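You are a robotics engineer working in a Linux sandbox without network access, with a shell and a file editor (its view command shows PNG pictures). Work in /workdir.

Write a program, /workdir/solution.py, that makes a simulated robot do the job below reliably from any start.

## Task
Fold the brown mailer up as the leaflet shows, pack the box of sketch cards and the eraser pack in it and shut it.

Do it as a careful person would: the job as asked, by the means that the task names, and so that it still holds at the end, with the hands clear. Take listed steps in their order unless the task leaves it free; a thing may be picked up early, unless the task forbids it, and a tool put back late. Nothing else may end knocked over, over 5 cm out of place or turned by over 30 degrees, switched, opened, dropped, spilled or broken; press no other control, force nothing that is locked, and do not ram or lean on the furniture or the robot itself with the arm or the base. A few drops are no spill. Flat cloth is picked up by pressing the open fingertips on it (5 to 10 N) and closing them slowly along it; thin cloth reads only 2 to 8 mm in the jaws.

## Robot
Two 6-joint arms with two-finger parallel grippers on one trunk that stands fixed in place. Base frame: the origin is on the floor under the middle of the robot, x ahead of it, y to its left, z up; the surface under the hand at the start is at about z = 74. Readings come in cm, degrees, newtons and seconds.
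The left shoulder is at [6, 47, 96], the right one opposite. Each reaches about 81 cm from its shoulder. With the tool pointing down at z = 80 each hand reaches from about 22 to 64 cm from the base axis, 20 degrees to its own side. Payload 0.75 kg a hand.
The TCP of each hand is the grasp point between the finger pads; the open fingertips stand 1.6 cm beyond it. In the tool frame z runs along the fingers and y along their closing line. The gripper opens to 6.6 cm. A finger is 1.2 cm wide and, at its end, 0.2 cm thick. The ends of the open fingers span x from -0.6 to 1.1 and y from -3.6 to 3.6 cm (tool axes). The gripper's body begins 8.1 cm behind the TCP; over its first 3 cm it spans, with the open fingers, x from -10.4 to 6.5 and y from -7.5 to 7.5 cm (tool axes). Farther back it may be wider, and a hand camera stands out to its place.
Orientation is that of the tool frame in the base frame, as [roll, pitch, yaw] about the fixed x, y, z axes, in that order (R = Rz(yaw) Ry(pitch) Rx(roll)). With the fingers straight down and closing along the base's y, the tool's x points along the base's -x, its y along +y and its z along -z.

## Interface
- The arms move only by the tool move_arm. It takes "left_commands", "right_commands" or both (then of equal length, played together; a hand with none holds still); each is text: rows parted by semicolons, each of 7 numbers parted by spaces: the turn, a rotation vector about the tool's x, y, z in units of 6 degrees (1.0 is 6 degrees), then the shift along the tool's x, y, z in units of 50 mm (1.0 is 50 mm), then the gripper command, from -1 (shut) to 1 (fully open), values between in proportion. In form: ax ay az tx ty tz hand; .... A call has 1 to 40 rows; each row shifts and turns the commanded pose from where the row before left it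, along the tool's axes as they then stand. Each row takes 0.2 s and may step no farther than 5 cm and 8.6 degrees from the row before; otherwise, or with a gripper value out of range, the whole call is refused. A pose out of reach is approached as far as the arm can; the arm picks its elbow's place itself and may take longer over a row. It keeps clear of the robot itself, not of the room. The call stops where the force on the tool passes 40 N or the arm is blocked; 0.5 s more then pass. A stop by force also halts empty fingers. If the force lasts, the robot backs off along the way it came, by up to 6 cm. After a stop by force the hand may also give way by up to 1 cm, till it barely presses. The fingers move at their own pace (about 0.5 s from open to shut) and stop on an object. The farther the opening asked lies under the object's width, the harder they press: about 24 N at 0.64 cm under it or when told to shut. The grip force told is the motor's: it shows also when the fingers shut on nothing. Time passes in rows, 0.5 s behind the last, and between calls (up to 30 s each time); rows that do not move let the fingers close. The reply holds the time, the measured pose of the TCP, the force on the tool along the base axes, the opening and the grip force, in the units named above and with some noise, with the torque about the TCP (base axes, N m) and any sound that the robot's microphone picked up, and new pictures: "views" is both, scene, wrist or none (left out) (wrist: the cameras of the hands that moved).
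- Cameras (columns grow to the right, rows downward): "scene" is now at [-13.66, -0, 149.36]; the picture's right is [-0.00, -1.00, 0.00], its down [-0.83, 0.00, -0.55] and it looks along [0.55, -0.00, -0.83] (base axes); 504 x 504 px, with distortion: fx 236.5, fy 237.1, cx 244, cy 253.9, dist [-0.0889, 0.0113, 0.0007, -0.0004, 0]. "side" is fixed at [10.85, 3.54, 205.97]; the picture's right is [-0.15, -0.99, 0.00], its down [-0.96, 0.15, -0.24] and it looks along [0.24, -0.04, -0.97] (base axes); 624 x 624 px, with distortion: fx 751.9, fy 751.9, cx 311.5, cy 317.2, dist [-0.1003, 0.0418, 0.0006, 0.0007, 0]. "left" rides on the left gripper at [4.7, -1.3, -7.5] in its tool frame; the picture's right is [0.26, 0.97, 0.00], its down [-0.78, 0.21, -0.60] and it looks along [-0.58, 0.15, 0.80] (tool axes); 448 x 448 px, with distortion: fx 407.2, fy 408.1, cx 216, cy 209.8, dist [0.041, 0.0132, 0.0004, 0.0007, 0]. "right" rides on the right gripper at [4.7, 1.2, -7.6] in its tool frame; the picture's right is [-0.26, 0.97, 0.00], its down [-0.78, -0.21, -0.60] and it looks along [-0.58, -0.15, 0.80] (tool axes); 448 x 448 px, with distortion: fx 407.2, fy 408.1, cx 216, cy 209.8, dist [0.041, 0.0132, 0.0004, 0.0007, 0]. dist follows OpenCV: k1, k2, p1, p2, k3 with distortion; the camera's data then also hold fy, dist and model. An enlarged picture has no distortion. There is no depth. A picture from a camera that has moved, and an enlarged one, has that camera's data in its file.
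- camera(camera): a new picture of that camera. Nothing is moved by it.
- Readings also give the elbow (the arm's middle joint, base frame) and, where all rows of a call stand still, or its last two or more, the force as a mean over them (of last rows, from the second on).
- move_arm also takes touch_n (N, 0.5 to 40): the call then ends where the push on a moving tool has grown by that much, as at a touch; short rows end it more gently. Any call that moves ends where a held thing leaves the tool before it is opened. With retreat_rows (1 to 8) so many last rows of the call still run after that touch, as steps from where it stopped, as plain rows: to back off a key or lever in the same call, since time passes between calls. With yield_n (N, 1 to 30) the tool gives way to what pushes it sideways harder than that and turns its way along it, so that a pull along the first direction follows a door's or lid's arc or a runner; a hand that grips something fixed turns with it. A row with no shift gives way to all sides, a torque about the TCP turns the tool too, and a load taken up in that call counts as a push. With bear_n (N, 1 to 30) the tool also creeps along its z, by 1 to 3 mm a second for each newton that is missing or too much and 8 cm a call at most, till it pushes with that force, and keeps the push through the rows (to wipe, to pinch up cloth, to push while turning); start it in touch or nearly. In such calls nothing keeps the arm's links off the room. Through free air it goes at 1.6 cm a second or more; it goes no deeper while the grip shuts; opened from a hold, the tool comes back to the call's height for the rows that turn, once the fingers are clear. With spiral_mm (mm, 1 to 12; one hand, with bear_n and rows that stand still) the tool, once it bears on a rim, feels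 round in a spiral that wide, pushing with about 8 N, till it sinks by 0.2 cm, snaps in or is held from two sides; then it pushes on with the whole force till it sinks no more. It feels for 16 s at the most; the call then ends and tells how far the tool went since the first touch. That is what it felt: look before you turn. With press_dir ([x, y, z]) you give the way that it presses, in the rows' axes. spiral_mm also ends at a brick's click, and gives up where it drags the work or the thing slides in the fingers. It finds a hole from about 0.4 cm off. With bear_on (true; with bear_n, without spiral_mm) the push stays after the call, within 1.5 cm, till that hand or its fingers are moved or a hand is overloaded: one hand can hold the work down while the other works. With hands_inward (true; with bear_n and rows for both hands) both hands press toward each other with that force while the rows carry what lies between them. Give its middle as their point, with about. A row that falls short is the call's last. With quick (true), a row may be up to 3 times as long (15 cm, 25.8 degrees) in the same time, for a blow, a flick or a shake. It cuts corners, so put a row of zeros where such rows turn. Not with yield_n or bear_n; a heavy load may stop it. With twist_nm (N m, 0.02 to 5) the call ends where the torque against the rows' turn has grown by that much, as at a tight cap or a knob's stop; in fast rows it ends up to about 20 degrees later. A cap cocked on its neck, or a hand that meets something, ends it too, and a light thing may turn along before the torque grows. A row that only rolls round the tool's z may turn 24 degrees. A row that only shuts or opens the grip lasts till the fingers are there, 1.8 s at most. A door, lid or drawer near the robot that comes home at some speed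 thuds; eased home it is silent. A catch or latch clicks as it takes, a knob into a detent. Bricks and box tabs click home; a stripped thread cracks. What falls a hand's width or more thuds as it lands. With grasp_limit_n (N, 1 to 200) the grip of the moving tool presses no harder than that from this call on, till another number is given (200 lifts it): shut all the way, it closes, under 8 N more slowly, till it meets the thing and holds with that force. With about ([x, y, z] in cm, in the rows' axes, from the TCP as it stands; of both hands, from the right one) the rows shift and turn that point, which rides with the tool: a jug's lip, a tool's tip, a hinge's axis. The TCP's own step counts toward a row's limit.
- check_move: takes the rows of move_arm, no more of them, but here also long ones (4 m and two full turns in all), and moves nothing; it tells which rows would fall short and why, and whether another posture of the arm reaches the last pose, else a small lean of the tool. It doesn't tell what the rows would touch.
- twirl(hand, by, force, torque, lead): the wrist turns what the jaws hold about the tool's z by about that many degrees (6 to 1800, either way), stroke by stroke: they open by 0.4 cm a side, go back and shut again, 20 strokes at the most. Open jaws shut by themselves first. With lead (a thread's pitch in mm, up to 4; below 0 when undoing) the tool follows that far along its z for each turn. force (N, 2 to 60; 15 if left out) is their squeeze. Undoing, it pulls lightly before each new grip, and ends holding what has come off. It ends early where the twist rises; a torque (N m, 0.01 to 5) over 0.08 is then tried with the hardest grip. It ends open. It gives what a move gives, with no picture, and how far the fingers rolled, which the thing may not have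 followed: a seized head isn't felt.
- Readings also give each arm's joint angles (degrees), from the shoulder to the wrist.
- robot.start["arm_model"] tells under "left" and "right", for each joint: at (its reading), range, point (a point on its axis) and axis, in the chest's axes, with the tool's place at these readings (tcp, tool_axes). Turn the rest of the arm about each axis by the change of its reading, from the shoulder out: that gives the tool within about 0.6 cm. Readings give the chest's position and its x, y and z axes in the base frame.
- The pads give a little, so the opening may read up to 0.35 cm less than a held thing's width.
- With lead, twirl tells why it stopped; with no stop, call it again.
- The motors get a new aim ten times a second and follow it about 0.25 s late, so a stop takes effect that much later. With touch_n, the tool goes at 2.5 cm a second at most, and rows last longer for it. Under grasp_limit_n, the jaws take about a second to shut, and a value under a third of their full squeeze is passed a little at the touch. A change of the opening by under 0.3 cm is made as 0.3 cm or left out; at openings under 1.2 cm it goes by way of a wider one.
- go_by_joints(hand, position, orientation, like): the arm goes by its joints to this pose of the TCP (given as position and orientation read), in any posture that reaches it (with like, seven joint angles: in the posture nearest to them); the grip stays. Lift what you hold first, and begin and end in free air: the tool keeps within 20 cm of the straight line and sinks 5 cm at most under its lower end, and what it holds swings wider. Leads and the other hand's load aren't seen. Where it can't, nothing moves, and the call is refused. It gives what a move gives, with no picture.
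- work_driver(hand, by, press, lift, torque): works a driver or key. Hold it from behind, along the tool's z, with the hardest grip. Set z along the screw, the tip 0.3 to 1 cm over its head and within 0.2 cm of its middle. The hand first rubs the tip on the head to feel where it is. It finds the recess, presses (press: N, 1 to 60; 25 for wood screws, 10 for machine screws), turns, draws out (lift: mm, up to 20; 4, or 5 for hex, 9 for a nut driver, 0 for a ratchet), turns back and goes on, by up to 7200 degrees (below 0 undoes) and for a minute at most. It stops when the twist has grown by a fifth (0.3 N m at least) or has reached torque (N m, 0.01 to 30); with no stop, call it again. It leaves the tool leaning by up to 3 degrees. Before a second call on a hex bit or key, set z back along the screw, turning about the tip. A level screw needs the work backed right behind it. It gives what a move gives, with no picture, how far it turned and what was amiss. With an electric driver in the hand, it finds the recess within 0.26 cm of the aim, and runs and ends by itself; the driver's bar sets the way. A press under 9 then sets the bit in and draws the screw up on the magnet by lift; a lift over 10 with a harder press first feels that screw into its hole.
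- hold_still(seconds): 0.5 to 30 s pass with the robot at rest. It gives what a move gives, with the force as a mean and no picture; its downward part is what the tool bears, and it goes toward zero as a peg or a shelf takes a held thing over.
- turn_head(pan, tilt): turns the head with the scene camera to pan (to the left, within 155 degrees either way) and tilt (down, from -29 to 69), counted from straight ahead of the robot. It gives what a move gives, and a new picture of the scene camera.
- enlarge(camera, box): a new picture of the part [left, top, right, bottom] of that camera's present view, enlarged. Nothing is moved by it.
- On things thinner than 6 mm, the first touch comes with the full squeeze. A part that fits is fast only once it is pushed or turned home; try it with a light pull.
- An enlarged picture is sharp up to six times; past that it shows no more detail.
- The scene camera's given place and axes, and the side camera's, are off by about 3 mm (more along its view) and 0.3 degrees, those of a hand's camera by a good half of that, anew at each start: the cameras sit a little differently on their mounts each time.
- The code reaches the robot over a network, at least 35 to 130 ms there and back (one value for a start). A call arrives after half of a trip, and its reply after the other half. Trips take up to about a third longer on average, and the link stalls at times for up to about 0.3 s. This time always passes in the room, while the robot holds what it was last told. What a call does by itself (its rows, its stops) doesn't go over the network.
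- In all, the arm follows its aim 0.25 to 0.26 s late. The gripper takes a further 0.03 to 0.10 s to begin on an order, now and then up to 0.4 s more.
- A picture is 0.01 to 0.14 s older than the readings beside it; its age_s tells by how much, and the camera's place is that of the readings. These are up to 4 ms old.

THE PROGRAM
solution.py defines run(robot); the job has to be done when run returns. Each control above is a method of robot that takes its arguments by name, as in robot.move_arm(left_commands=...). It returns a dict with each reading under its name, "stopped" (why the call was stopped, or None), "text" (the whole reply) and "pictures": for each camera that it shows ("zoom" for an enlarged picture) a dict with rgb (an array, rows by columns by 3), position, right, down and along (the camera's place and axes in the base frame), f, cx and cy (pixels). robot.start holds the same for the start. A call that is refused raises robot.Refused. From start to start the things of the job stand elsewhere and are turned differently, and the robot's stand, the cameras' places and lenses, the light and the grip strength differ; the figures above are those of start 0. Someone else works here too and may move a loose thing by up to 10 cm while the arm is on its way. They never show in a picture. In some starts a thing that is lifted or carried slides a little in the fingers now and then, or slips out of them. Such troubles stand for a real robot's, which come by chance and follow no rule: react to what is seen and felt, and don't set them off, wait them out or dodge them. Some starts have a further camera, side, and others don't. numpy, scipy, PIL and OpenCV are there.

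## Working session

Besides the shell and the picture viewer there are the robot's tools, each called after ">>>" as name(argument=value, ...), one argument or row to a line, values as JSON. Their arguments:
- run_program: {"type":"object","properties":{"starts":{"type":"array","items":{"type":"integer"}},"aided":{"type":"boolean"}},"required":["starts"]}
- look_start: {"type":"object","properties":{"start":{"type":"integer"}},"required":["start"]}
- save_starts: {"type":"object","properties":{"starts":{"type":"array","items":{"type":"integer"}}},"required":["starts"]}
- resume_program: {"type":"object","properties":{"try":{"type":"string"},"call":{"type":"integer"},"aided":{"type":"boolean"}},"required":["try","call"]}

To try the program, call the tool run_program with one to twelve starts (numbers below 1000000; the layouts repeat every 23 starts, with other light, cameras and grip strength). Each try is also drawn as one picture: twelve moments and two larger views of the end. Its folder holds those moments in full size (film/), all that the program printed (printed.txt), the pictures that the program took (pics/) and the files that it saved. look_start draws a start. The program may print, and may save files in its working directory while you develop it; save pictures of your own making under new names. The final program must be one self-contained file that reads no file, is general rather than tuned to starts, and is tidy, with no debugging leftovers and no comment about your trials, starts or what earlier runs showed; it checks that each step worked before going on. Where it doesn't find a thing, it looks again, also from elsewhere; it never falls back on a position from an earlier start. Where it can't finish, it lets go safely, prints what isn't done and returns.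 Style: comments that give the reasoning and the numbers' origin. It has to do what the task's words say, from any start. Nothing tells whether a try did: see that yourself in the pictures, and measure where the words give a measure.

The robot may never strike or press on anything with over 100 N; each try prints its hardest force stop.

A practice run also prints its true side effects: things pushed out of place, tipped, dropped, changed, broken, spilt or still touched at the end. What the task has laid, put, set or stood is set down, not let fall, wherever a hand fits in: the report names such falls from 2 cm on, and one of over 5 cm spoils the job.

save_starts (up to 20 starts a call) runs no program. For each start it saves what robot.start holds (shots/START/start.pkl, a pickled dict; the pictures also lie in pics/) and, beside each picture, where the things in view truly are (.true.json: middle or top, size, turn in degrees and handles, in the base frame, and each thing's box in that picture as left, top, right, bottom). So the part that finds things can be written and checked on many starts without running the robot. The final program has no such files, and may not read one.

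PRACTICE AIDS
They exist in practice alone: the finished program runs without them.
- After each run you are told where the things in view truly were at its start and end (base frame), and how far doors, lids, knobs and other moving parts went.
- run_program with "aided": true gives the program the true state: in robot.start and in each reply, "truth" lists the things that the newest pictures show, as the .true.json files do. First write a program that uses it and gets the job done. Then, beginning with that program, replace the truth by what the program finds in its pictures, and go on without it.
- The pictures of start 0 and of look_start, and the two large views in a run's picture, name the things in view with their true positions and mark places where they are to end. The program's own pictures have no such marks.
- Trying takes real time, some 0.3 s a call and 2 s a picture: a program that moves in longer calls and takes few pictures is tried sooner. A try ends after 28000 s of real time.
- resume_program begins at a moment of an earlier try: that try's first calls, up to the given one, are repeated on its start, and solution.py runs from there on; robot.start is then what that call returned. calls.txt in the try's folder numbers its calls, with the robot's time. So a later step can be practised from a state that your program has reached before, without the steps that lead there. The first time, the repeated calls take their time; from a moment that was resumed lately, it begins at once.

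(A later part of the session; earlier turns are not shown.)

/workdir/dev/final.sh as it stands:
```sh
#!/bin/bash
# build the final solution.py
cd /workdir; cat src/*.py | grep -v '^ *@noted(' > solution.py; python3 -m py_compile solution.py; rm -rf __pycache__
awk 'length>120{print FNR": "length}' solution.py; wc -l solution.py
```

```bash
cd /workdir; dev/final.sh; cp solution.py /tmp/final_v3.py; rm -rf /tmp/src_v3; cp -r src /tmp/src_v3; python3 -m pyflakes solution.py 2>/dev/null | head
```

```text
2172 solution.py
```

>>> run_program(
  starts=[182,166,27,24,41,44],
)

```text
start 182: the program ran to its end; ended at 1000 s after 357 calls; force stops 0; side effects: none; picture: runs/100_start182/film.png
truly, at the start (base frame, cm): brown mailer middle [31.1, -8.9, 74.1], turned -95.0 degrees; box of sketch cards middle [63.9, -36.9, 74.9], turned 152.0 degrees; brown mailer inside top [31.5, -8.9, 74.3], turned -95.0 degrees; eraser pack middle [56.6, 12.4, 74.9], turned -122.0 degrees; easel base middle [40.5, 60.0, 75.0], turned -90.0 degrees; easel side middle [47.5, 80.5, 82.1], turned -90.0 degrees; pencil ledge middle [26.5, 58.0, 75.1], turned -90.0 degrees; cross rail middle [37.5, 84.5, 76.2], turned -90.0 degrees; cross rail middle [32.5, 84.5, 76.2], turned -90.0 degrees; slotted rack middle [42.5, 84.5, 74.9], turned -90.0 degrees; easel side middle [47.5, 88.5, 82.1], turned -90.0 degrees; brown mailer right back ear middle [38.6, -21.1, 74.1], turned to 0.0 degrees (shut 90.0, open 0.0); brown mailer right wall top middle [29.9, -23.8, 74.1], turned to 0.0 degrees (shut 90.0, open 0.0); brown mailer right inner wall middle [29.6, -26.7, 74.1], turned to 0.0 degrees (shut 90.0, open 0.0); brown mailer right outer wall middle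 [30.1, -20.8, 74.1], turned to -0.0 degrees (shut 90.0, open 0.0); brown mailer right lid wing middle [47.3, -20.3, 74.1], turned to 0.0 degrees (shut 90.0, open 0.0)
truly, at the end (base frame, cm): brown mailer middle [48.5, -1.1, 74.1], turned -89.0 degrees; box of sketch cards middle [49.2, -3.8, 75.2], turned -178.0 degrees; brown mailer inside top [48.9, -1.1, 74.3], turned -89.0 degrees; eraser pack middle [47.9, 2.3, 75.2], turned -180.0 degrees; stump cup middle [34.0, 36.0, 77.0], turned -80.0 degrees; board clip middle [45.8, 29.5, 77.9], turned -90.0 degrees; drawing board middle [53.0, 33.5, 82.2], turned -90.0 degrees; board clip middle [45.8, 37.5, 77.9], turned -90.0 degrees; board holder middle [49.0, 33.5, 76.0], turned -90.0 degrees; brown mailer right wall top middle [48.7, -10.1, 79.5], turned to 86.9 degrees (shut 90.0, open 0.0); brown mailer right front ear middle [45.4, -10.2, 76.7], turned to 89.5 degrees (shut 90.0, open 0.0); brown mailer left wall top middle [48.3, 7.9, 79.5], turned to 87.6 degrees (shut 90.0, open 0.0); brown mailer left front ear middle [45.0, 7.8, 76.7], turned to 89.6 degrees (shut 90.0, open 0.0); brown mailer right lid wing middle [48.5, -9.4, 77.6], turned to 88.6 degrees (shut 90.0, open 0.0); brown mailer right outer wall middle [48.7, -10.5, 76.8], turned to 89.5 degrees (shut 90.0, open 0.0); brown mailer right inner wall middle [48.7, -9.8, 76.9], turned to 92.4 degrees (shut 90.0, open 0.0)
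truly, parts that move: brown mailer right back ear turns from 90 (shut) to 0 (open) degrees: 0 at the start, -48.2 to 172 on the way, 89.5 at the end; brown mailer right wall top turns from 90 (shut) to 0 (open) degrees: 0 at the start, 0 to 98.9 on the way, 86.9 at the end; brown mailer right inner wall turns from 90 (shut) to 0 (open) degrees: 0 at the start, 0 to 117.2 on the way, 92.4 at the end; brown mailer right outer wall turns from 90 (shut) to 0 (open) degrees: -0 at the start, -0 to 90.6 on the way, 89.5 at the end; brown mailer right lid wing turns from 90 (shut) to 0 (open) degrees: 0 at the start, 0 to 88.6 on the way, 88.6 at the end; brown mailer right front ear turns from 90 (shut) to 0 (open) degrees: -0 at the start, -46 to 172 on the way, 89.5 at the end; brown mailer left inner wall turns from 90 (shut) to 0 (open) degrees: 0 at the start, 0 to 112 on the way, 91.9 at the end; brown mailer left front ear turns from 90 (shut) to 0 (open) degrees: -0 at the start, -46 to 172 on the way, 89.6 at the end
Looking again, as the box of sketch cards is not where it was seen.
The mailer is folded, packed and shut.

start 166: the program ran to its end; ended at 983 s after 350 calls; force stops 0; side effects: none; picture: runs/100_start166/film.png
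truly, at the start (base frame, cm): brown mailer middle [37.5, 9.1, 74.1], turned -109.0 degrees; box of sketch cards middle [52.5, -27.2, 74.9], turned 132.0 degrees; brown mailer inside top [37.9, 8.9, 74.3], turned -109.0 degrees; eraser pack middle [61.3, 29.7, 74.9], turned 168.0 degrees; pencil ledge middle [26.5, 73.0, 75.1], turned -90.0 degrees; brown mailer right inner wall middle [31.6, -7.9, 74.1], turned to 0.0 degrees (shut 90.0, open 0.0); brown mailer right wall top middle [32.6, -5.1, 74.1], turned to 0.0 degrees (shut 90.0, open 0.0); easel base middle [40.5, 75.0, 75.0], turned -90.0 degrees; brown mailer right outer wall middle [33.6, -2.3, 74.1], turned to -0.0 degrees (shut 90.0, open 0.0); brown mailer right front ear middle [25.7, 0.9, 74.1], turned to -0.0 degrees (shut 90.0, open 0.0); brown mailer right back ear middle [41.7, -4.6, 74.1], turned to 0.0 degrees (shut 90.0, open 0.0); brown mailer front wall middle [29.4, 11.9, 74.1], turned to 0.0 degrees (shut 90.0, open 0.0); stump cup middle [34.0, 51.0, 77.0], turned -80.0 degrees; easel side middle [47.5, 95.5, 82.1], turned -90.0 degrees; cross rail middle [32.5, 99.5, 76.2], turned -90.0 degrees; brown mailer back wall middle [45.6, 6.3, 74.1], turned to -0.0 degrees (shut 90.0, open 0.0)
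truly, at the end (base frame, cm): brown mailer middle [48.4, -1.4, 74.1], turned -90.0 degrees; box of sketch cards middle [49.4, -4.1, 75.2], turned -180.0 degrees; brown mailer inside top [48.8, -1.4, 74.3], turned -90.0 degrees; eraser pack middle [48.5, 2.3, 75.2], turned 0.0 degrees; board clip middle [45.8, 44.5, 77.9], turned -90.0 degrees; brown mailer right wall top middle [48.4, -10.4, 79.5], turned to 87.3 degrees (shut 90.0, open 0.0); brown mailer right front ear middle [45.1, -10.4, 76.7], turned to 89.5 degrees (shut 90.0, open 0.0); stump cup middle [34.0, 51.0, 77.0], turned -80.0 degrees; brown mailer left wall top middle [48.5, 7.6, 79.5], turned to 88.1 degrees (shut 90.0, open 0.0); brown mailer right outer wall middle [48.4, -10.7, 76.8], turned to 89.5 degrees (shut 90.0, open 0.0); brown mailer right lid wing middle [48.4, -9.6, 77.3], turned to 88.8 degrees (shut 90.0, open 0.0); brown mailer right inner wall middle [48.4, -10.0, 76.9], turned to 92.0 degrees (shut 90.0, open 0.0); drawing board middle [53.0, 48.5, 82.2], turned -90.0 degrees; brown mailer left front ear middle [45.2, 7.6, 76.7], turned to 89.5 degrees (shut 90.0, open 0.0); brown mailer left outer wall middle [48.5, 8.0, 76.8], turned to 89.5 degrees (shut 90.0, open 0.0); brown mailer left lid wing middle [48.5, 6.9, 77.3], turned to 87.5 degrees (shut 90.0, open 0.0)
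truly, parts that move: brown mailer right inner wall turns from 90 (shut) to 0 (open) degrees: 0 at the start, 0 to 116.7 on the way, 92 at the end; brown mailer right wall top turns from 90 (shut) to 0 (open) degrees: 0 at the start, 0 to 99.3 on the way, 87.3 at the end; brown mailer right outer wall turns from 90 (shut) to 0 (open) degrees: -0 at the start, -0 to 90.6 on the way, 89.5 at the end; brown mailer right front ear turns from 90 (shut) to 0 (open) degrees: -0 at the start, -46.2 to 172 on the way, 89.5 at the end; brown mailer right back ear turns from 90 (shut) to 0 (open) degrees: 0 at the start, -47.6 to 172 on the way, 89.5 at the end; brown mailer front wall turns from 90 (shut) to 0 (open) degrees: 0 at the start, 0 to 153.9 on the way, 89.4 at the end; brown mailer back wall turns from 90 (shut) to 0 (open) degrees: -0 at the start, -0 to 153.9 on the way, 90.8 at the end; brown mailer left front ear turns from 90 (shut) to 0 (open) degrees: -0 at the start, -46.4 to 172 on the way, 89.5 at the end
Looking again, as the mailer has been moved.
The mailer is folded, packed and shut.

start 27: the program ran to its end; ended at 1018 s after 345 calls; force stops 0; side effects: none; picture: runs/100_start27/film.png
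truly, at the start (base frame, cm): brown mailer middle [35.9, -5.5, 74.1], turned -121.0 degrees; box of sketch cards middle [50.4, -34.3, 74.9], turned 160.0 degrees; brown mailer inside top [36.2, -5.7, 74.3], turned -121.0 degrees; eraser pack middle [63.7, 12.1, 74.9], turned 114.0 degrees; pencil ledge middle [31.5, 58.0, 75.1], turned -90.0 degrees; easel base middle [45.5, 60.0, 75.0], turned -90.0 degrees; cross rail middle [37.5, 84.5, 76.2], turned -90.0 degrees; easel side middle [52.5, 80.5, 82.1], turned -90.0 degrees; cross rail middle [42.5, 84.5, 76.2], turned -90.0 degrees; brown mailer right back ear middle [37.2, -19.8, 74.1], turned to 0.0 degrees (shut 90.0, open 0.0); brown mailer right inner wall middle [26.7, -20.9, 74.1], turned to 0.0 degrees (shut 90.0, open 0.0); brown mailer right wall top middle [28.2, -18.4, 74.1], turned to 0.0 degrees (shut 90.0, open 0.0); brown mailer right outer wall middle [29.8, -15.8, 74.1], turned to -0.0 degrees (shut 90.0, open 0.0); slotted rack middle [47.5, 84.5, 74.9], turned -90.0 degrees; brown mailer right lid wing middle [45.4, -23.0, 74.1], turned to 0.0 degrees (shut 90.0, open 0.0); easel side middle [52.5, 88.5, 82.1], turned -90.0 degrees
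truly, at the end (base frame, cm): brown mailer middle [48.3, -1.7, 74.1], turned -90.0 degrees; box of sketch cards middle [48.9, -4.1, 75.2], turned -180.0 degrees; brown mailer inside top [48.7, -1.7, 74.3], turned -90.0 degrees; eraser pack middle [48.0, 2.0, 75.2], turned 0.0 degrees; stump cup middle [39.0, 36.0, 77.0], turned -80.0 degrees; board clip middle [50.8, 29.5, 77.9], turned -90.0 degrees; board clip middle [50.8, 37.5, 77.9], turned -90.0 degrees; brown mailer right wall top middle [48.3, -10.7, 79.5], turned to 87.1 degrees (shut 90.0, open 0.0); drawing board middle [58.0, 33.5, 82.2], turned -90.0 degrees; brown mailer right front ear middle [44.9, -10.7, 76.7], turned to 89.5 degrees (shut 90.0, open 0.0); brown mailer left wall top middle [48.3, 7.3, 79.5], turned to 87.1 degrees (shut 90.0, open 0.0); brown mailer right outer wall middle [48.3, -11.0, 76.8], turned to 89.5 degrees (shut 90.0, open 0.0); brown mailer right lid wing middle [48.3, -9.9, 77.3], turned to 88.8 degrees (shut 90.0, open 0.0); brown mailer right inner wall middle [48.3, -10.3, 76.9], turned to 92.1 degrees (shut 90.0, open 0.0); brown mailer left front ear middle [44.9, 7.3, 76.7], turned to 89.5 degrees (shut 90.0, open 0.0); board holder middle [54.0, 33.5, 76.0], turned -90.0 degrees
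truly, parts that move: brown mailer right back ear turns from 90 (shut) to 0 (open) degrees: 0 at the start, -48.2 to 172 on the way, 89.5 at the end; brown mailer right inner wall turns from 90 (shut) to 0 (open) degrees: 0 at the start, 0 to 111.6 on the way, 92.1 at the end; brown mailer right wall top turns from 90 (shut) to 0 (open) degrees: 0 at the start, 0 to 99.4 on the way, 87.1 at the end; brown mailer right outer wall turns from 90 (shut) to 0 (open) degrees: -0 at the start, -0 to 90.5 on the way, 89.5 at the end; brown mailer right lid wing turns from 90 (shut) to 0 (open) degrees: 0 at the start, -1.6 to 88.8 on the way, 88.8 at the end; brown mailer right front ear turns from 90 (shut) to 0 (open) degrees: -0 at the start, -46.2 to 172 on the way, 89.5 at the end; brown mailer back wall turns from 90 (shut) to 0 (open) degrees: -0 at the start, -0 to 153.7 on the way, 90.8 at the end; brown mailer left front ear turns from 90 (shut) to 0 (open) degrees: -0 at the start, -46.2 to 172 on the way, 89.5 at the end
The mailer is folded, packed and shut.

start 24: the program ran to its end; ended at 969 s after 349 calls; force stops 0; side effects: none; picture: runs/100_start24/film.png
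truly, at the start (base frame, cm): brown mailer middle [39.2, -14.4, 74.1], turned -89.0 degrees; box of sketch cards middle [54.5, -30.6, 74.9], turned 164.0 degrees; brown mailer inside top [39.6, -14.4, 74.3], turned -89.0 degrees; eraser pack middle [55.5, 4.5, 74.9], turned -156.0 degrees; brown mailer right inner wall middle [39.7, -32.3, 74.1], turned to 0.0 degrees (shut 90.0, open 0.0); brown mailer right wall top middle [39.6, -29.4, 74.1], turned to 0.0 degrees (shut 90.0, open 0.0); brown mailer right outer wall middle [39.5, -26.4, 74.1], turned to -0.0 degrees (shut 90.0, open 0.0); brown mailer right back ear middle [48.0, -25.8, 74.1], turned to 0.0 degrees (shut 90.0, open 0.0); brown mailer right front ear middle [31.1, -26.2, 74.1], turned to -0.0 degrees (shut 90.0, open 0.0); easel base middle [40.5, 60.0, 75.0], turned -90.0 degrees; brown mailer right lid wing middle [56.6, -24.1, 74.1], turned to 0.0 degrees (shut 90.0, open 0.0); easel side middle [47.5, 80.5, 82.1], turned -90.0 degrees; pencil ledge middle [26.5, 58.0, 75.1], turned -90.0 degrees; brown mailer back wall middle [47.8, -14.2, 74.1], turned to -0.0 degrees (shut 90.0, open 0.0); cross rail middle [37.5, 84.5, 76.2], turned -90.0 degrees; cross rail middle [32.5, 84.5, 76.2], turned -90.0 degrees
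truly, at the end (base frame, cm): brown mailer middle [48.0, -2.2, 74.1], turned -90.0 degrees; box of sketch cards middle [48.9, -5.0, 75.2], turned -179.0 degrees; brown mailer inside top [48.4, -2.2, 74.3], turned -90.0 degrees; eraser pack middle [47.4, 1.4, 75.2], turned -180.0 degrees; stump cup middle [34.0, 36.0, 77.0], turned -80.0 degrees; board clip middle [45.8, 29.5, 77.9], turned -90.0 degrees; drawing board middle [53.0, 33.5, 82.2], turned -90.0 degrees; board clip middle [45.8, 37.5, 77.9], turned -90.0 degrees; board holder middle [49.0, 33.5, 76.0], turned -90.0 degrees; brown mailer right wall top middle [48.1, -11.2, 79.5], turned to 87.7 degrees (shut 90.0, open 0.0); brown mailer right front ear middle [44.7, -11.2, 76.7], turned to 89.5 degrees (shut 90.0, open 0.0); brown mailer left wall top middle [48.0, 6.9, 79.5], turned to 88.3 degrees (shut 90.0, open 0.0); brown mailer left front ear middle [44.6, 6.8, 76.7], turned to 89.5 degrees (shut 90.0, open 0.0); brown mailer right outer wall middle [48.1, -11.5, 76.8], turned to 89.5 degrees (shut 90.0, open 0.0); brown mailer right lid wing middle [48.0, -10.4, 77.3], turned to 88.7 degrees (shut 90.0, open 0.0); brown mailer right inner wall middle [48.1, -10.8, 76.9], turned to 91.5 degrees (shut 90.0, open 0.0)
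truly, parts that move: brown mailer right inner wall turns from 90 (shut) to 0 (open) degrees: 0 at the start, 0 to 111.3 on the way, 91.5 at the end; brown mailer right wall top turns from 90 (shut) to 0 (open) degrees: 0 at the start, 0 to 99.4 on the way, 87.7 at the end; brown mailer right outer wall turns from 90 (shut) to 0 (open) degrees: -0 at the start, -0 to 90.5 on the way, 89.5 at the end; brown mailer right back ear turns from 90 (shut) to 0 (open) degrees: 0 at the start, -48 to 172 on the way, 89.5 at the end; brown mailer right front ear turns from 90 (shut) to 0 (open) degrees: -0 at the start, -46.3 to 172 on the way, 89.5 at the end; brown mailer right lid wing turns from 90 (shut) to 0 (open) degrees: 0 at the start, 0 to 88.7 on the way, 88.7 at the end; brown mailer back wall turns from 90 (shut) to 0 (open) degrees: -0 at the start, -0 to 153.7 on the way, 91.4 at the end; brown mailer front wall turns from 90 (shut) to 0 (open) degrees: 0 at the start, 0 to 153.8 on the way, 89 at the end
The mailer is folded, packed and shut.

start 41: the program ran to its end; ended at 1017 s after 356 calls; force stops 0; side effects: none; picture: runs/100_start41/film.png
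truly, at the start (base frame, cm): brown mailer middle [38.5, -15.8, 74.1], turned -83.0 degrees; box of sketch cards middle [54.2, -39.5, 74.9], turned -97.0 degrees; brown mailer inside top [38.9, -15.7, 74.3], turned -83.0 degrees; eraser pack middle [42.2, 10.2, 74.9], turned -156.0 degrees; brown mailer left inner wall middle [36.3, 2.0, 74.1], turned to 0.0 degrees (shut 90.0, open 0.0); brown mailer left wall top middle [36.6, -0.9, 74.1], turned to 0.0 degrees (shut 90.0, open 0.0); brown mailer left outer wall middle [37.0, -3.9, 74.1], turned to -0.0 degrees (shut 90.0, open 0.0); brown mailer left front ear middle [28.7, -5.4, 74.1], turned to -0.0 degrees (shut 90.0, open 0.0); brown mailer left back ear middle [45.4, -3.3, 74.1], turned to 0.0 degrees (shut 90.0, open 0.0); brown mailer right inner wall middle [40.7, -33.6, 74.1], turned to 0.0 degrees (shut 90.0, open 0.0); brown mailer right wall top middle [40.4, -30.7, 74.1], turned to 0.0 degrees (shut 90.0, open 0.0); brown mailer right outer wall middle [40.0, -27.7, 74.1], turned to -0.0 degrees (shut 90.0, open 0.0); brown mailer right front ear middle [31.6, -28.3, 74.1], turned to -0.0 degrees (shut 90.0, open 0.0); brown mailer right back ear middle [48.3, -26.2, 74.1], turned to 0.0 degrees (shut 90.0, open 0.0); brown mailer front wall middle [30.0, -16.9, 74.1], turned to 0.0 degrees (shut 90.0, open 0.0); brown mailer left lid wing middle [54.2, -3.6, 74.1], turned to 0.0 degrees (shut 90.0, open 0.0)
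truly, at the end (base frame, cm): brown mailer middle [47.2, -1.1, 74.1], turned -90.0 degrees; box of sketch cards middle [47.8, -3.8, 75.2], turned 1.0 degrees; brown mailer inside top [47.6, -1.1, 74.3], turned -90.0 degrees; eraser pack middle [47.1, 2.4, 75.2], turned 0.0 degrees; stump cup middle [39.0, 31.0, 77.0], turned -80.0 degrees; board clip middle [50.8, 24.5, 77.9], turned -90.0 degrees; board clip middle [50.8, 32.5, 77.9], turned -90.0 degrees; brown mailer right wall top middle [47.2, -10.1, 79.5], turned to 80.1 degrees (shut 90.0, open 0.0); drawing board middle [58.0, 28.5, 82.2], turned -90.0 degrees; brown mailer right front ear middle [43.9, -10.1, 76.7], turned to 89.5 degrees (shut 90.0, open 0.0); brown mailer left wall top middle [47.1, 7.9, 79.5], turned to 80.1 degrees (shut 90.0, open 0.0); brown mailer right outer wall middle [47.2, -10.4, 76.8], turned to 89.6 degrees (shut 90.0, open 0.0); brown mailer right lid wing middle [47.2, -9.3, 77.3], turned to 88.8 degrees (shut 90.0, open 0.0); brown mailer right inner wall middle [47.2, -9.7, 77.0], turned to 99.0 degrees (shut 90.0, open 0.0); brown mailer left front ear middle [43.8, 7.9, 76.7], turned to 89.5 degrees (shut 90.0, open 0.0); board holder middle [54.0, 28.5, 76.0], turned -90.0 degrees
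truly, parts that move: brown mailer left inner wall turns from 90 (shut) to 0 (open) degrees: 0 at the start, 0 to 114.4 on the way, 99.4 at the end; brown mailer left wall top turns from 90 (shut) to 0 (open) degrees: 0 at the start, -0.1 to 99.1 on the way, 80.1 at the end; brown mailer left outer wall turns from 90 (shut) to 0 (open) degrees: -0 at the start, -0 to 90.6 on the way, 89.6 at the end; brown mailer left front ear turns from 90 (shut) to 0 (open) degrees: -0 at the start, -45.7 to 172 on the way, 89.5 at the end; brown mailer left back ear turns from 90 (shut) to 0 (open) degrees: 0 at the start, -46.4 to 172 on the way, 89.5 at the end; brown mailer right inner wall turns from 90 (shut) to 0 (open) degrees: 0 at the start, 0 to 111.2 on the way, 99 at the end; brown mailer right wall top turns from 90 (shut) to 0 (open) degrees: 0 at the start, 0 to 99.3 on the way, 80.1 at the end; brown mailer right outer wall turns from 90 (shut) to 0 (open) degrees: -0 at the start, -0 to 90.6 on the way, 89.6 at the end
The mailer is folded, packed and shut.

start 44: the program ran to its end; ended at 970 s after 353 calls; force stops 0; side effects: none; picture: runs/100_start44/film.png
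truly, at the start (base frame, cm): brown mailer middle [31.1, -8.9, 74.1], turned -95.0 degrees; box of sketch cards middle [63.9, -36.9, 74.9], turned 152.0 degrees; brown mailer inside top [31.5, -8.9, 74.3], turned -95.0 degrees; eraser pack middle [56.6, 12.4, 74.9], turned -122.0 degrees; brown mailer left wall top middle [32.3, 6.1, 74.1], turned to 0.0 degrees (shut 90.0, open 0.0); brown mailer left front ear middle [23.6, 3.4, 74.1], turned to -0.0 degrees (shut 90.0, open 0.0); brown mailer left outer wall middle [32.1, 3.1, 74.1], turned to -0.0 degrees (shut 90.0, open 0.0); brown mailer left inner wall middle [32.5, 9.0, 74.1], turned to 0.0 degrees (shut 90.0, open 0.0); brown mailer left back ear middle [40.4, 2.0, 74.1], turned to 0.0 degrees (shut 90.0, open 0.0); brown mailer front wall middle [22.6, -8.2, 74.1], turned to 0.0 degrees (shut 90.0, open 0.0); brown mailer back wall middle [39.6, -9.6, 74.1], turned to -0.0 degrees (shut 90.0, open 0.0); brown mailer left lid wing middle [49.0, -0.2, 74.1], turned to 0.0 degrees (shut 90.0, open 0.0); board clip middle [45.8, 29.5, 77.9], turned -90.0 degrees; brown mailer lid middle [48.0, -10.2, 74.1], turned to -0.0 degrees (shut 90.0, open 0.0); brown mailer right front ear middle [21.8, -19.7, 74.1], turned to -0.0 degrees (shut 90.0, open 0.0); brown mailer right outer wall middle [30.1, -20.8, 74.1], turned to -0.0 degrees (shut 90.0, open 0.0)
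truly, at the end (base frame, cm): brown mailer middle [48.7, -1.0, 74.1], turned -87.0 degrees; box of sketch cards middle [49.9, -3.5, 75.2], turned -177.0 degrees; brown mailer inside top [49.1, -0.9, 74.3], turned -87.0 degrees; eraser pack middle [48.3, 2.5, 75.2], turned -177.0 degrees; stump cup middle [34.0, 36.0, 77.0], turned -80.0 degrees; board clip middle [45.8, 29.5, 77.9], turned -90.0 degrees; drawing board middle [53.0, 33.5, 82.2], turned -90.0 degrees; board clip middle [45.8, 37.5, 77.9], turned -90.0 degrees; board holder middle [49.0, 33.5, 76.0], turned -90.0 degrees; brown mailer right wall top middle [49.2, -10.0, 79.5], turned to 87.8 degrees (shut 90.0, open 0.0); brown mailer right front ear middle [45.9, -10.1, 76.7], turned to 89.5 degrees (shut 90.0, open 0.0); brown mailer left wall top middle [48.1, 8.0, 79.5], turned to 88.1 degrees (shut 90.0, open 0.0); brown mailer right outer wall middle [49.2, -10.3, 76.8], turned to 89.5 degrees (shut 90.0, open 0.0); brown mailer right lid wing middle [49.2, -9.2, 77.3], turned to 88.8 degrees (shut 90.0, open 0.0); brown mailer left front ear middle [44.8, 7.8, 76.7], turned to 89.5 degrees (shut 90.0, open 0.0); brown mailer right inner wall middle [49.2, -9.6, 76.9], turned to 91.4 degrees (shut 90.0, open 0.0)
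truly, parts that move: brown mailer left wall top turns from 90 (shut) to 0 (open) degrees: 0 at the start, 0 to 98.6 on the way, 88.1 at the end; brown mailer left front ear turns from 90 (shut) to 0 (open) degrees: -0 at the start, -46.1 to 172 on the way, 89.5 at the end; brown mailer left outer wall turns from 90 (shut) to 0 (open) degrees: -0 at the start, -0 to 90.6 on the way, 89.6 at the end; brown mailer left inner wall turns from 90 (shut) to 0 (open) degrees: 0 at the start, 0 to 112.4 on the way, 91.7 at the end; brown mailer left back ear turns from 90 (shut) to 0 (open) degrees: 0 at the start, -48 to 172 on the way, 89.5 at the end; brown mailer front wall turns from 90 (shut) to 0 (open) degrees: 0 at the start, 0 to 153.8 on the way, 89.4 at the end; brown mailer back wall turns from 90 (shut) to 0 (open) degrees: -0 at the start, -0 to 154.1 on the way, 90.8 at the end; brown mailer left lid wing turns from 90 (shut) to 0 (open) degrees: 0 at the start, 0 to 88.3 on the way, 88.1 at the end
Looking again, as the box of sketch cards is not where it was seen.
The mailer is folded, packed and shut.
```

```bash
cd /workdir; cat dev/clicks.py; python3 dev/clicks.py 100; cat src/i_lid.py
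```

```text
import sys,glob,re,pickle
for f in sorted(sum((glob.glob('/workdir/runs/%s_*/log.txt'%a) for a in sys.argv[1:]),[])):
    d=f.rsplit('/',1)[0]; R={}
    try:
        fh=open(d+'/data2.pkl','rb')
        while True:
            x=pickle.load(fh); t=x['truth']
            R[x['n']]=' '.join('%.0f/%.0f%s'%(t[('rim',s)]['now'],t[('inner',s)]['now'],'' if x['fresh'][('rim',s)]>=x['n']-2 else '?') for s in (1,-1))
    except (EOFError,FileNotFoundError): pass
    out=[]; st=0; pend=None; lastR=None
    for l in open(f):
        m=re.match(r'==== stage (\d+)',l)
        if m: st=int(m.group(1))
        if '>> heard' in l: pend=l.split('heard:')[1].strip().replace('click','c').replace(', ','')
        m=re.match(r'  #(\d+) (\w+):(\d+)',l)
        if m and pend: out.append('[s%d %s@%s:%s]'%(st,pend,m.group(2)[:6],m.group(3))); pend=None
        m=re.match(r'LOOK #(\d+)',l)
        if m and st>=7 and int(m.group(1)) in R and R[int(m.group(1))]!=lastR:
            lastR=R[int(m.group(1))]
            if not lastR.startswith('0/'): out.append('{%s}'%lastR)
    print(d.split('/')[-1],' '.join(out))
# ---------------------------------------------------------------------------
# Shutting the lid. Wings and tuck flap are bent no more than needed, since it
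# is their spring against the walls that keeps the lid down.
# ---------------------------------------------------------------------------

def leaning(back):
    """A left hand whose fingers close along u; it leans out, away from the hand that holds the box."""
    return turn(Y, back) @ aim(LEFT, np.interp(back, (-25, 0), (14, 24)), 0, -90)


class Lid(Pack):
    """Folds the tuck flap and the wings, and shuts the lid."""

    def bend_flap(self, side):
        """Pinch the tuck flap by its end and turn it in; from 118 degrees it springs back to half of that."""
        first, peak = self.angles["tuck"], 118

        @noted(self, lambda bend: {"tuck": bend})
        def at(bend):
            F = panel_frames({**self.angles, "tuck": bend})["tuck"]
            return self.M @ mirrored(side, F @ pose([TUCK_U + 2.5, 6.0, CARD / 2], edgewise(1, 35)))

        self.hold_rim(-side, -2, 8.95)
        self.come({side: [at(first) @ pose(-7 * Z), at(first) @ pose(-4 * Z)]}, 3.5)
        self.arms.move({side: at(first)}, speed=1.2)
        self.pinch(side)
        self.arms.move({side: [at(b) for b in steps(first, peak) + steps(peak, 58)]}, speed=0.8)
        self.arms.move({}, grip={side: 3}, rest=1)
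        self.leave({side: [at(58) @ pose(-7 * Z)]})
        self.unhold(-side)
        self.angles["tuck"] = 57

    def wings_in(self, goal):
        """Pinch both wings, turn them in and lower the lid by them, till the side walls keep them in.

        At a lid angle of 58 degrees the fingers are just above the walls; let go, the lid rises to about 30.
        """
        wing, lid, low = ("wing", LEFT), self.angles["lid"], 58
        bent = {s: self.angles["wing", s] for s in SIDES}

        @noted(self, lambda side, bend, lid: {("wing", side): bend, "lid": lid})
        def at(side, bend, lid):
            tip = folded(wing, {**self.angles, "lid": lid, wing: bend}, 18.7, WING_V + 3.0)
            F = panel_frames({**self.angles, "lid": lid, wing: min(bend, 85)})[wing]      # the hands must not meet
            return self.M @ mirrored(side, pose(tip, F[:3, :3] @ edgewise(-1, -53 - 0.25 * lid)))

        self.come({s: [at(s, bent[s], lid) @ pose(-7 * Z), at(s, bent[s], lid) @ pose(-4 * Z)] for s in SIDES}, 3.5)
        self.arms.move({s: at(s, bent[s], lid) for s in SIDES}, speed=1.2)
        self.pinch(*SIDES)
        self.M = goal           # the wrists need room between the box and the robot
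        self.arms.move({s: at(s, bent[s], 0) for s in SIDES}, speed=0.6)
        self.arms.move({s: [at(s, b, 0) for b in np.linspace(bent[s], 92, 11)] for s in SIDES}, speed=0.6)
        self.expect_card(*SIDES)
        lids = steps(0, low)
        # The lid's crease resists more the farther it is bent.
        loads = [-np.interp(a, (0, 20, 50), (0, 2, 4)) * self.along(LEFT, cos(a + 22), 0, sin(a + 22)) for a in lids]
        self.arms.move({s: [at(s, 92, a) for a in lids] for s in SIDES}, push={s: loads for s in SIDES}, speed=0.6)
        self.robot.hold_still(seconds=SET_TIME)
        self.arms.move({}, push={s: 0 * Z for s in SIDES})
        self.arms.move({}, grip={s: 1.6 for s in SIDES}, rest=1)
        out = {s: at(s, 92, low) @ pose(-3.5 * Z) for s in SIDES}
        self.leave({s: [out[s], shifted(out[s], self.along(s, 0, 6, 2))] for s in SIDES})
        self.angles.update({"lid": 30, "tuck": 48, **{("wing", s): 79 for s in SIDES}})

    def spots(self, lid, bend, radius):
        """Where the two fingers touch the outer faces of lid and flap."""
        angles = {**self.angles, "lid": lid, "tuck": bend}
        return folded("lid", angles, TUCK_U - 3, 2, -CARD / 2), folded("tuck", angles, TUCK_U + radius, 2, -CARD / 2)

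    def on_lid(self, side, lid, opening=5.5):
        """The hand with one finger on the lid and the other clear in front of the box."""
        T = pose(self.spots(lid, 90, 3)[0], leaning(np.interp(lid, (73, 80, 90), (-22, -15, -12))))
        return self.M @ mirrored(side, finger(T, opening, X))

    def tuck_in(self, side):
        """Take the corner between lid and flap in the fingers, steer the flap behind the front wall and press down.

        The flap's tip passes the wall's top at a lid angle of 67 degrees, and has to be bent by 101 then;
        a bend of 118 leaves the finger 1 cm to spare.
        """
        lid, bend, hand = self.angles["lid"], self.angles["tuck"], self.arms[side]
        level = max(52, lid)            # here the flap still swings clear of the wall
        trim = np.zeros(3)

        def gap(*state):
            return min(6.2, norm(np.subtract(*self.spots(*state))))

        @noted(self, lambda lid, bend, radius: {"lid": lid, "tuck": bend})
        def at(*state):
            A, B = self.spots(*state)
            lean = min(np.interp(state[0], (30, 52), (-6, 4)), np.degrees(np.arctan2(B[2] - A[2], A[0] - B[0])))
            return shifted(self.M @ mirrored(side, finger(pose(B, leaning(lean)), gap(*state), -X)), trim)

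        def go(states, inward, down):
            """The creases' resistance varies, so the hand's miss is made good in the next move."""
            self.arms.move({side: [at(*p) for p in states]}, grip={side: [gap(*p) for p in states]},
                           push={side: self.along(side, inward, 0, -down)}, speed=0.5)
            self.expect_at(side, within=2)
            trim[:] = np.clip(hand.lag, [0, 0, -0.3], [0.8, 0, 1.2])

        start = at(lid, bend, 1.2)
        self.come({side: [shifted(start, 3.5 * Z), shifted(start, 1.2 * Z)]}, gap(lid, bend, 1.2))
        self.arms.move({side: [start, start]}, push={side: [0 * Z, -3 * Z]}, speed=0.5)
        go([(a, bend + 25, 1.2) for a in steps(lid, level, 7)], 0, 3)       # the finger's push bends the flap on
        level = min(62, level + 7 * trim[2])        # a hand that is 1 cm low has the lid 7 degrees farther down
        self.angles.update({"lid": level, "tuck": bend + 18, **{("wing", s): 88 for s in SIDES}})
        self.hold_rim(-side, -0.5, 9.15)        # only now is the lid low enough for the other hand
        self.follow()
        go([(level, bend + 22, 2.4), (level, bend + 22, 3.4)], 0, 2)
        go([(level, b, 3.4) for b in steps(bend + 22, 118, 8)], 1.8, 2)
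        go([(a, 118, 3.4) for a in steps(level, 64, 5)], 1, 3.5)
        go([(a, 114, 3.4) for a in steps(64, 73, 4)], 0, 5.5)
        # The flap's finger rises before it opens, or it would catch on the front wall.
        self.arms.move({side: [shifted(self.on_lid(side, 73, opening), trim * Z) for opening in (3.8, 5.5)]},
                       grip={side: [3.8, 5.5]}, speed=0.5)
        self.press_lid(side, 73)
        self.unhold(-side)
        self.unhold(side)

    def press_lid(self, side, first):
        """Press the lid home from the angle first, and keep it there till its crease has set."""
        lids = steps(first, 90, 6)
        self.arms.move({side: [self.on_lid(side, a) for a in lids]}, speed=0.4, rest=2,
                       push={side: [-np.interp(a, (80, 90), (5, 9)) * Z for a in lids]})
        self.angles.update({"lid": 90, "tuck": 90})
        self.expect_at(side, within=1.3)
        self.robot.hold_still(seconds=SET_TIME)

    def raise_lid(self, side):
        """The flap has come down outside the front wall: hook the shut fingers under its edge and lift the lid by it.

        The flap straightens under the load; the wings' friction keeps the lid where it is left.
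        """
        top, R = 46, aim(side, 50, 0, 0)

        @noted(self, lambda lid, *more: {"lid": lid, "tuck": 10})
        def at(lid, v=5.5):
            """Leaning as they do, the fingers meet the flap's edge 2.5 cm above their tips."""
            u, _, w = folded("tuck", {**self.angles, "lid": lid, "tuck": 10}, TUCK_U + 2.4, 0)
            return self.place(side, u, v, w - 2.5, R)

        under = self.place(side, -HALF_U - 2, 5.5, 2.5, R)
        self.hold_rim(-side, -0.5, 9.15)
        self.come({side: [shifted(under, self.along(side, 0, 7, 9)), shifted(under, self.along(side, 0, 5, 1))]}, 0)
        self.arms.move({side: [under] + [at(a) for a in steps(max(80, self.angles["lid"]), top, 7)]}, speed=0.6)
        self.leave({side: [at(top + 12, 10), at(top + 12, 13)]}, speed=1.5)
        self.unhold(-side)
        self.angles.update({"lid": top + 4, "tuck": 45})

    def press_again(self, side):
        """The flap is in, but the lid stands proud."""
        start = self.on_lid(side, self.angles["lid"])
        self.come({side: [shifted(start, 5 * Z), shifted(start, 1.2 * Z)]}, 5.5)
        self.press_lid(side, self.angles["lid"])
        self.unhold(side)
```

View /workdir/runs/100_start41/film.png

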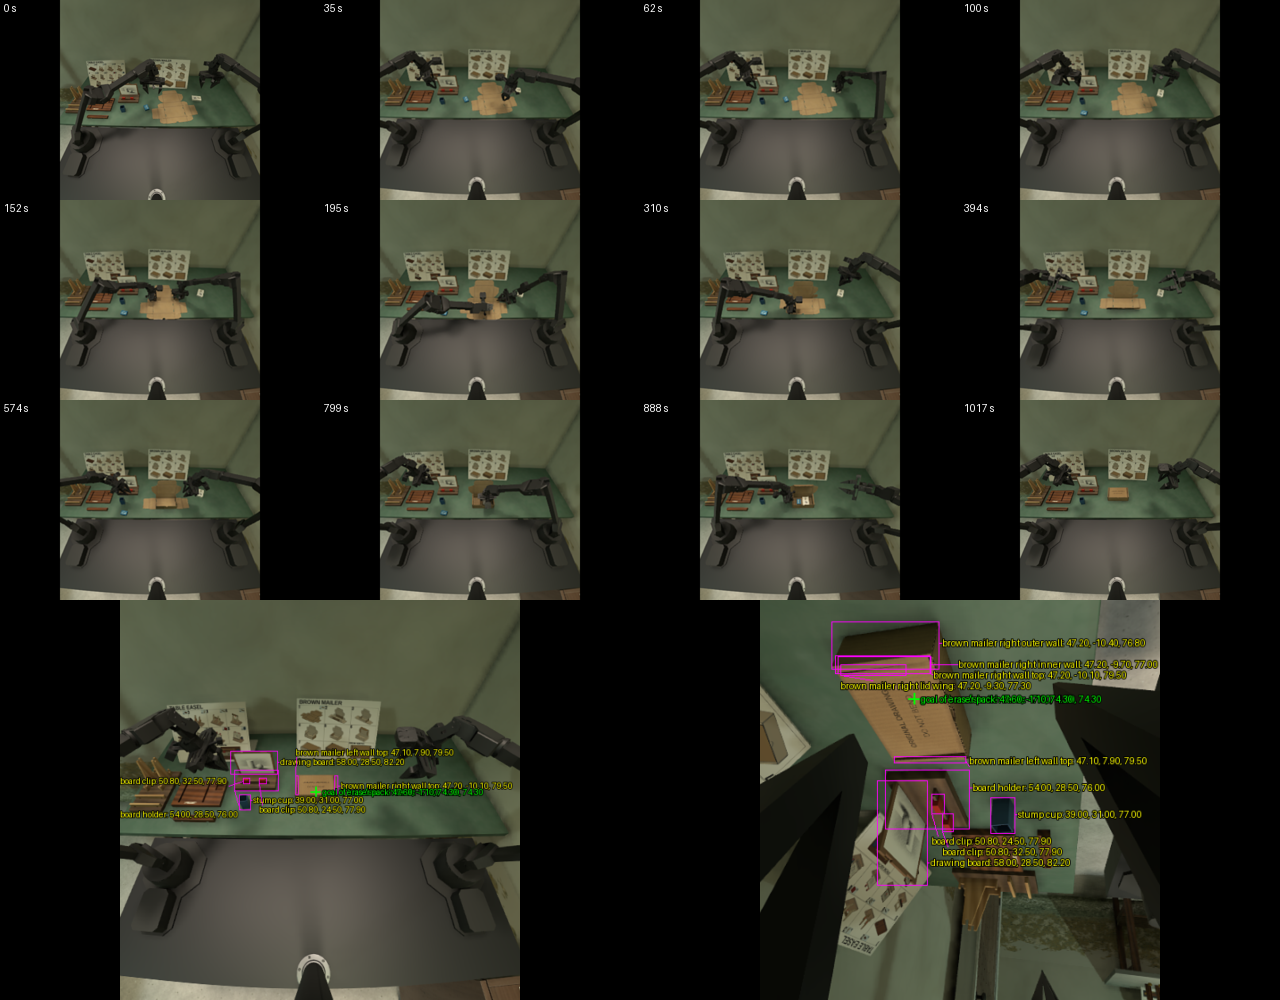

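```bash
cd /workdir; ls runs/100_start41 runs/100_start44; head -c 600 runs/100_start41/calls.txt; grep -c . runs/100_start41/calls.txt; ls runs | sed 's/_.*//' | uniq -c | tail -22; cat dev/brief.sh
```

```text
runs/100_start41:
calls.txt
film
film.png
pics
printed.txt
solution.py

runs/100_start44:
calls.txt
film
film.png
pics
printed.txt
solution.py
1 0.8 s move_arm
2 4.5 s move_arm
3 5.4 s go_by_joints
4 6.2 s go_by_joints
5 7.4 s turn_head
6 7.6 s enlarge
7 7.9 s enlarge
8 11.7 s move_arm
9 14.4 s move_arm
10 16.7 s move_arm
11 19.1 s move_arm
12 21.8 s move_arm
13 24.3 s move_arm
14 26.7 s move_arm
15 30.4 s move_arm
16 33.1 s move_arm
17 35.5 s move_arm
18 37.8 s move_arm
19 40.5 s move_arm
20 43.1 s move_arm
21 45.4 s move_arm
22 45.5 s enlarge
23 46.9 s enlarge
24 47.0 s enlarge
25 47.2 s enlarge
26 56.6 s move_arm
27 57.4 s move_arm
28 57.5 s enlarge
29 57.9 s camera
30 60.1 s move_arm
31 61.7 s move_arm
32 63.8 s move_arm
33 68.0 356
      1 079
      1 080
      1 081
      8 082
      1 083
      1 084
      1 085
      1 086
      8 087
      1 088
      1 089
      1 090
      1 091
      8 092
      6 093
      1 094
      1 095
      5 096
      3 097
      7 098
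     12 099
      6 100
#!/bin/bash
# brief.sh NNN : troubles, and looks that are far off the truth or fit badly
cd /workdir; python3 - "$1" <<'PY'
import sys,glob,re
for d in sorted(glob.glob('runs/%s_*'%sys.argv[1])):
    L=open(d+'/log.txt').read().split('\n'); out=[]; st=''; looks=0
    for k,l in enumerate(L):
        if l.startswith('===='): st=l.split()[-1]; looks=0
        if l.startswith('M '): print('==',d[5:],l)
        if l.startswith(('!!','UNMOVED')): print('  s'+st,l[:150],'<',L[k-1].strip()[:110] if 'done' not in l else '')
        if l.startswith('LOOK'):
            looks+=1
            m=re.search(r'err \((\S+) (\S+) (\S+)\)',l); mis=eval(re.search(r'misfit (\[.*?\])',l).group(1))
            far=[x for x in re.findall(r'(\w+)=(-?\d+)/(-?\d+)',l) if abs(int(x[1])-int(x[2]))>12 and not(st=='11' and x[0][:2] in('Wg','In','FE','BE') and looks>2)]
            if m and (max(abs(float(m.group(1))),abs(float(m.group(2))))>.45 or abs(float(m.group(3)))>1.5) or len(mis)!=1 or mis[0]>10 or far or looks>{'3':4,'4':3,'5':1,'6':1,'7':2,'8':2,'9':1,'10':1,'11':3}.get(st,2): print('  s'+st,l[:170])
PY
```

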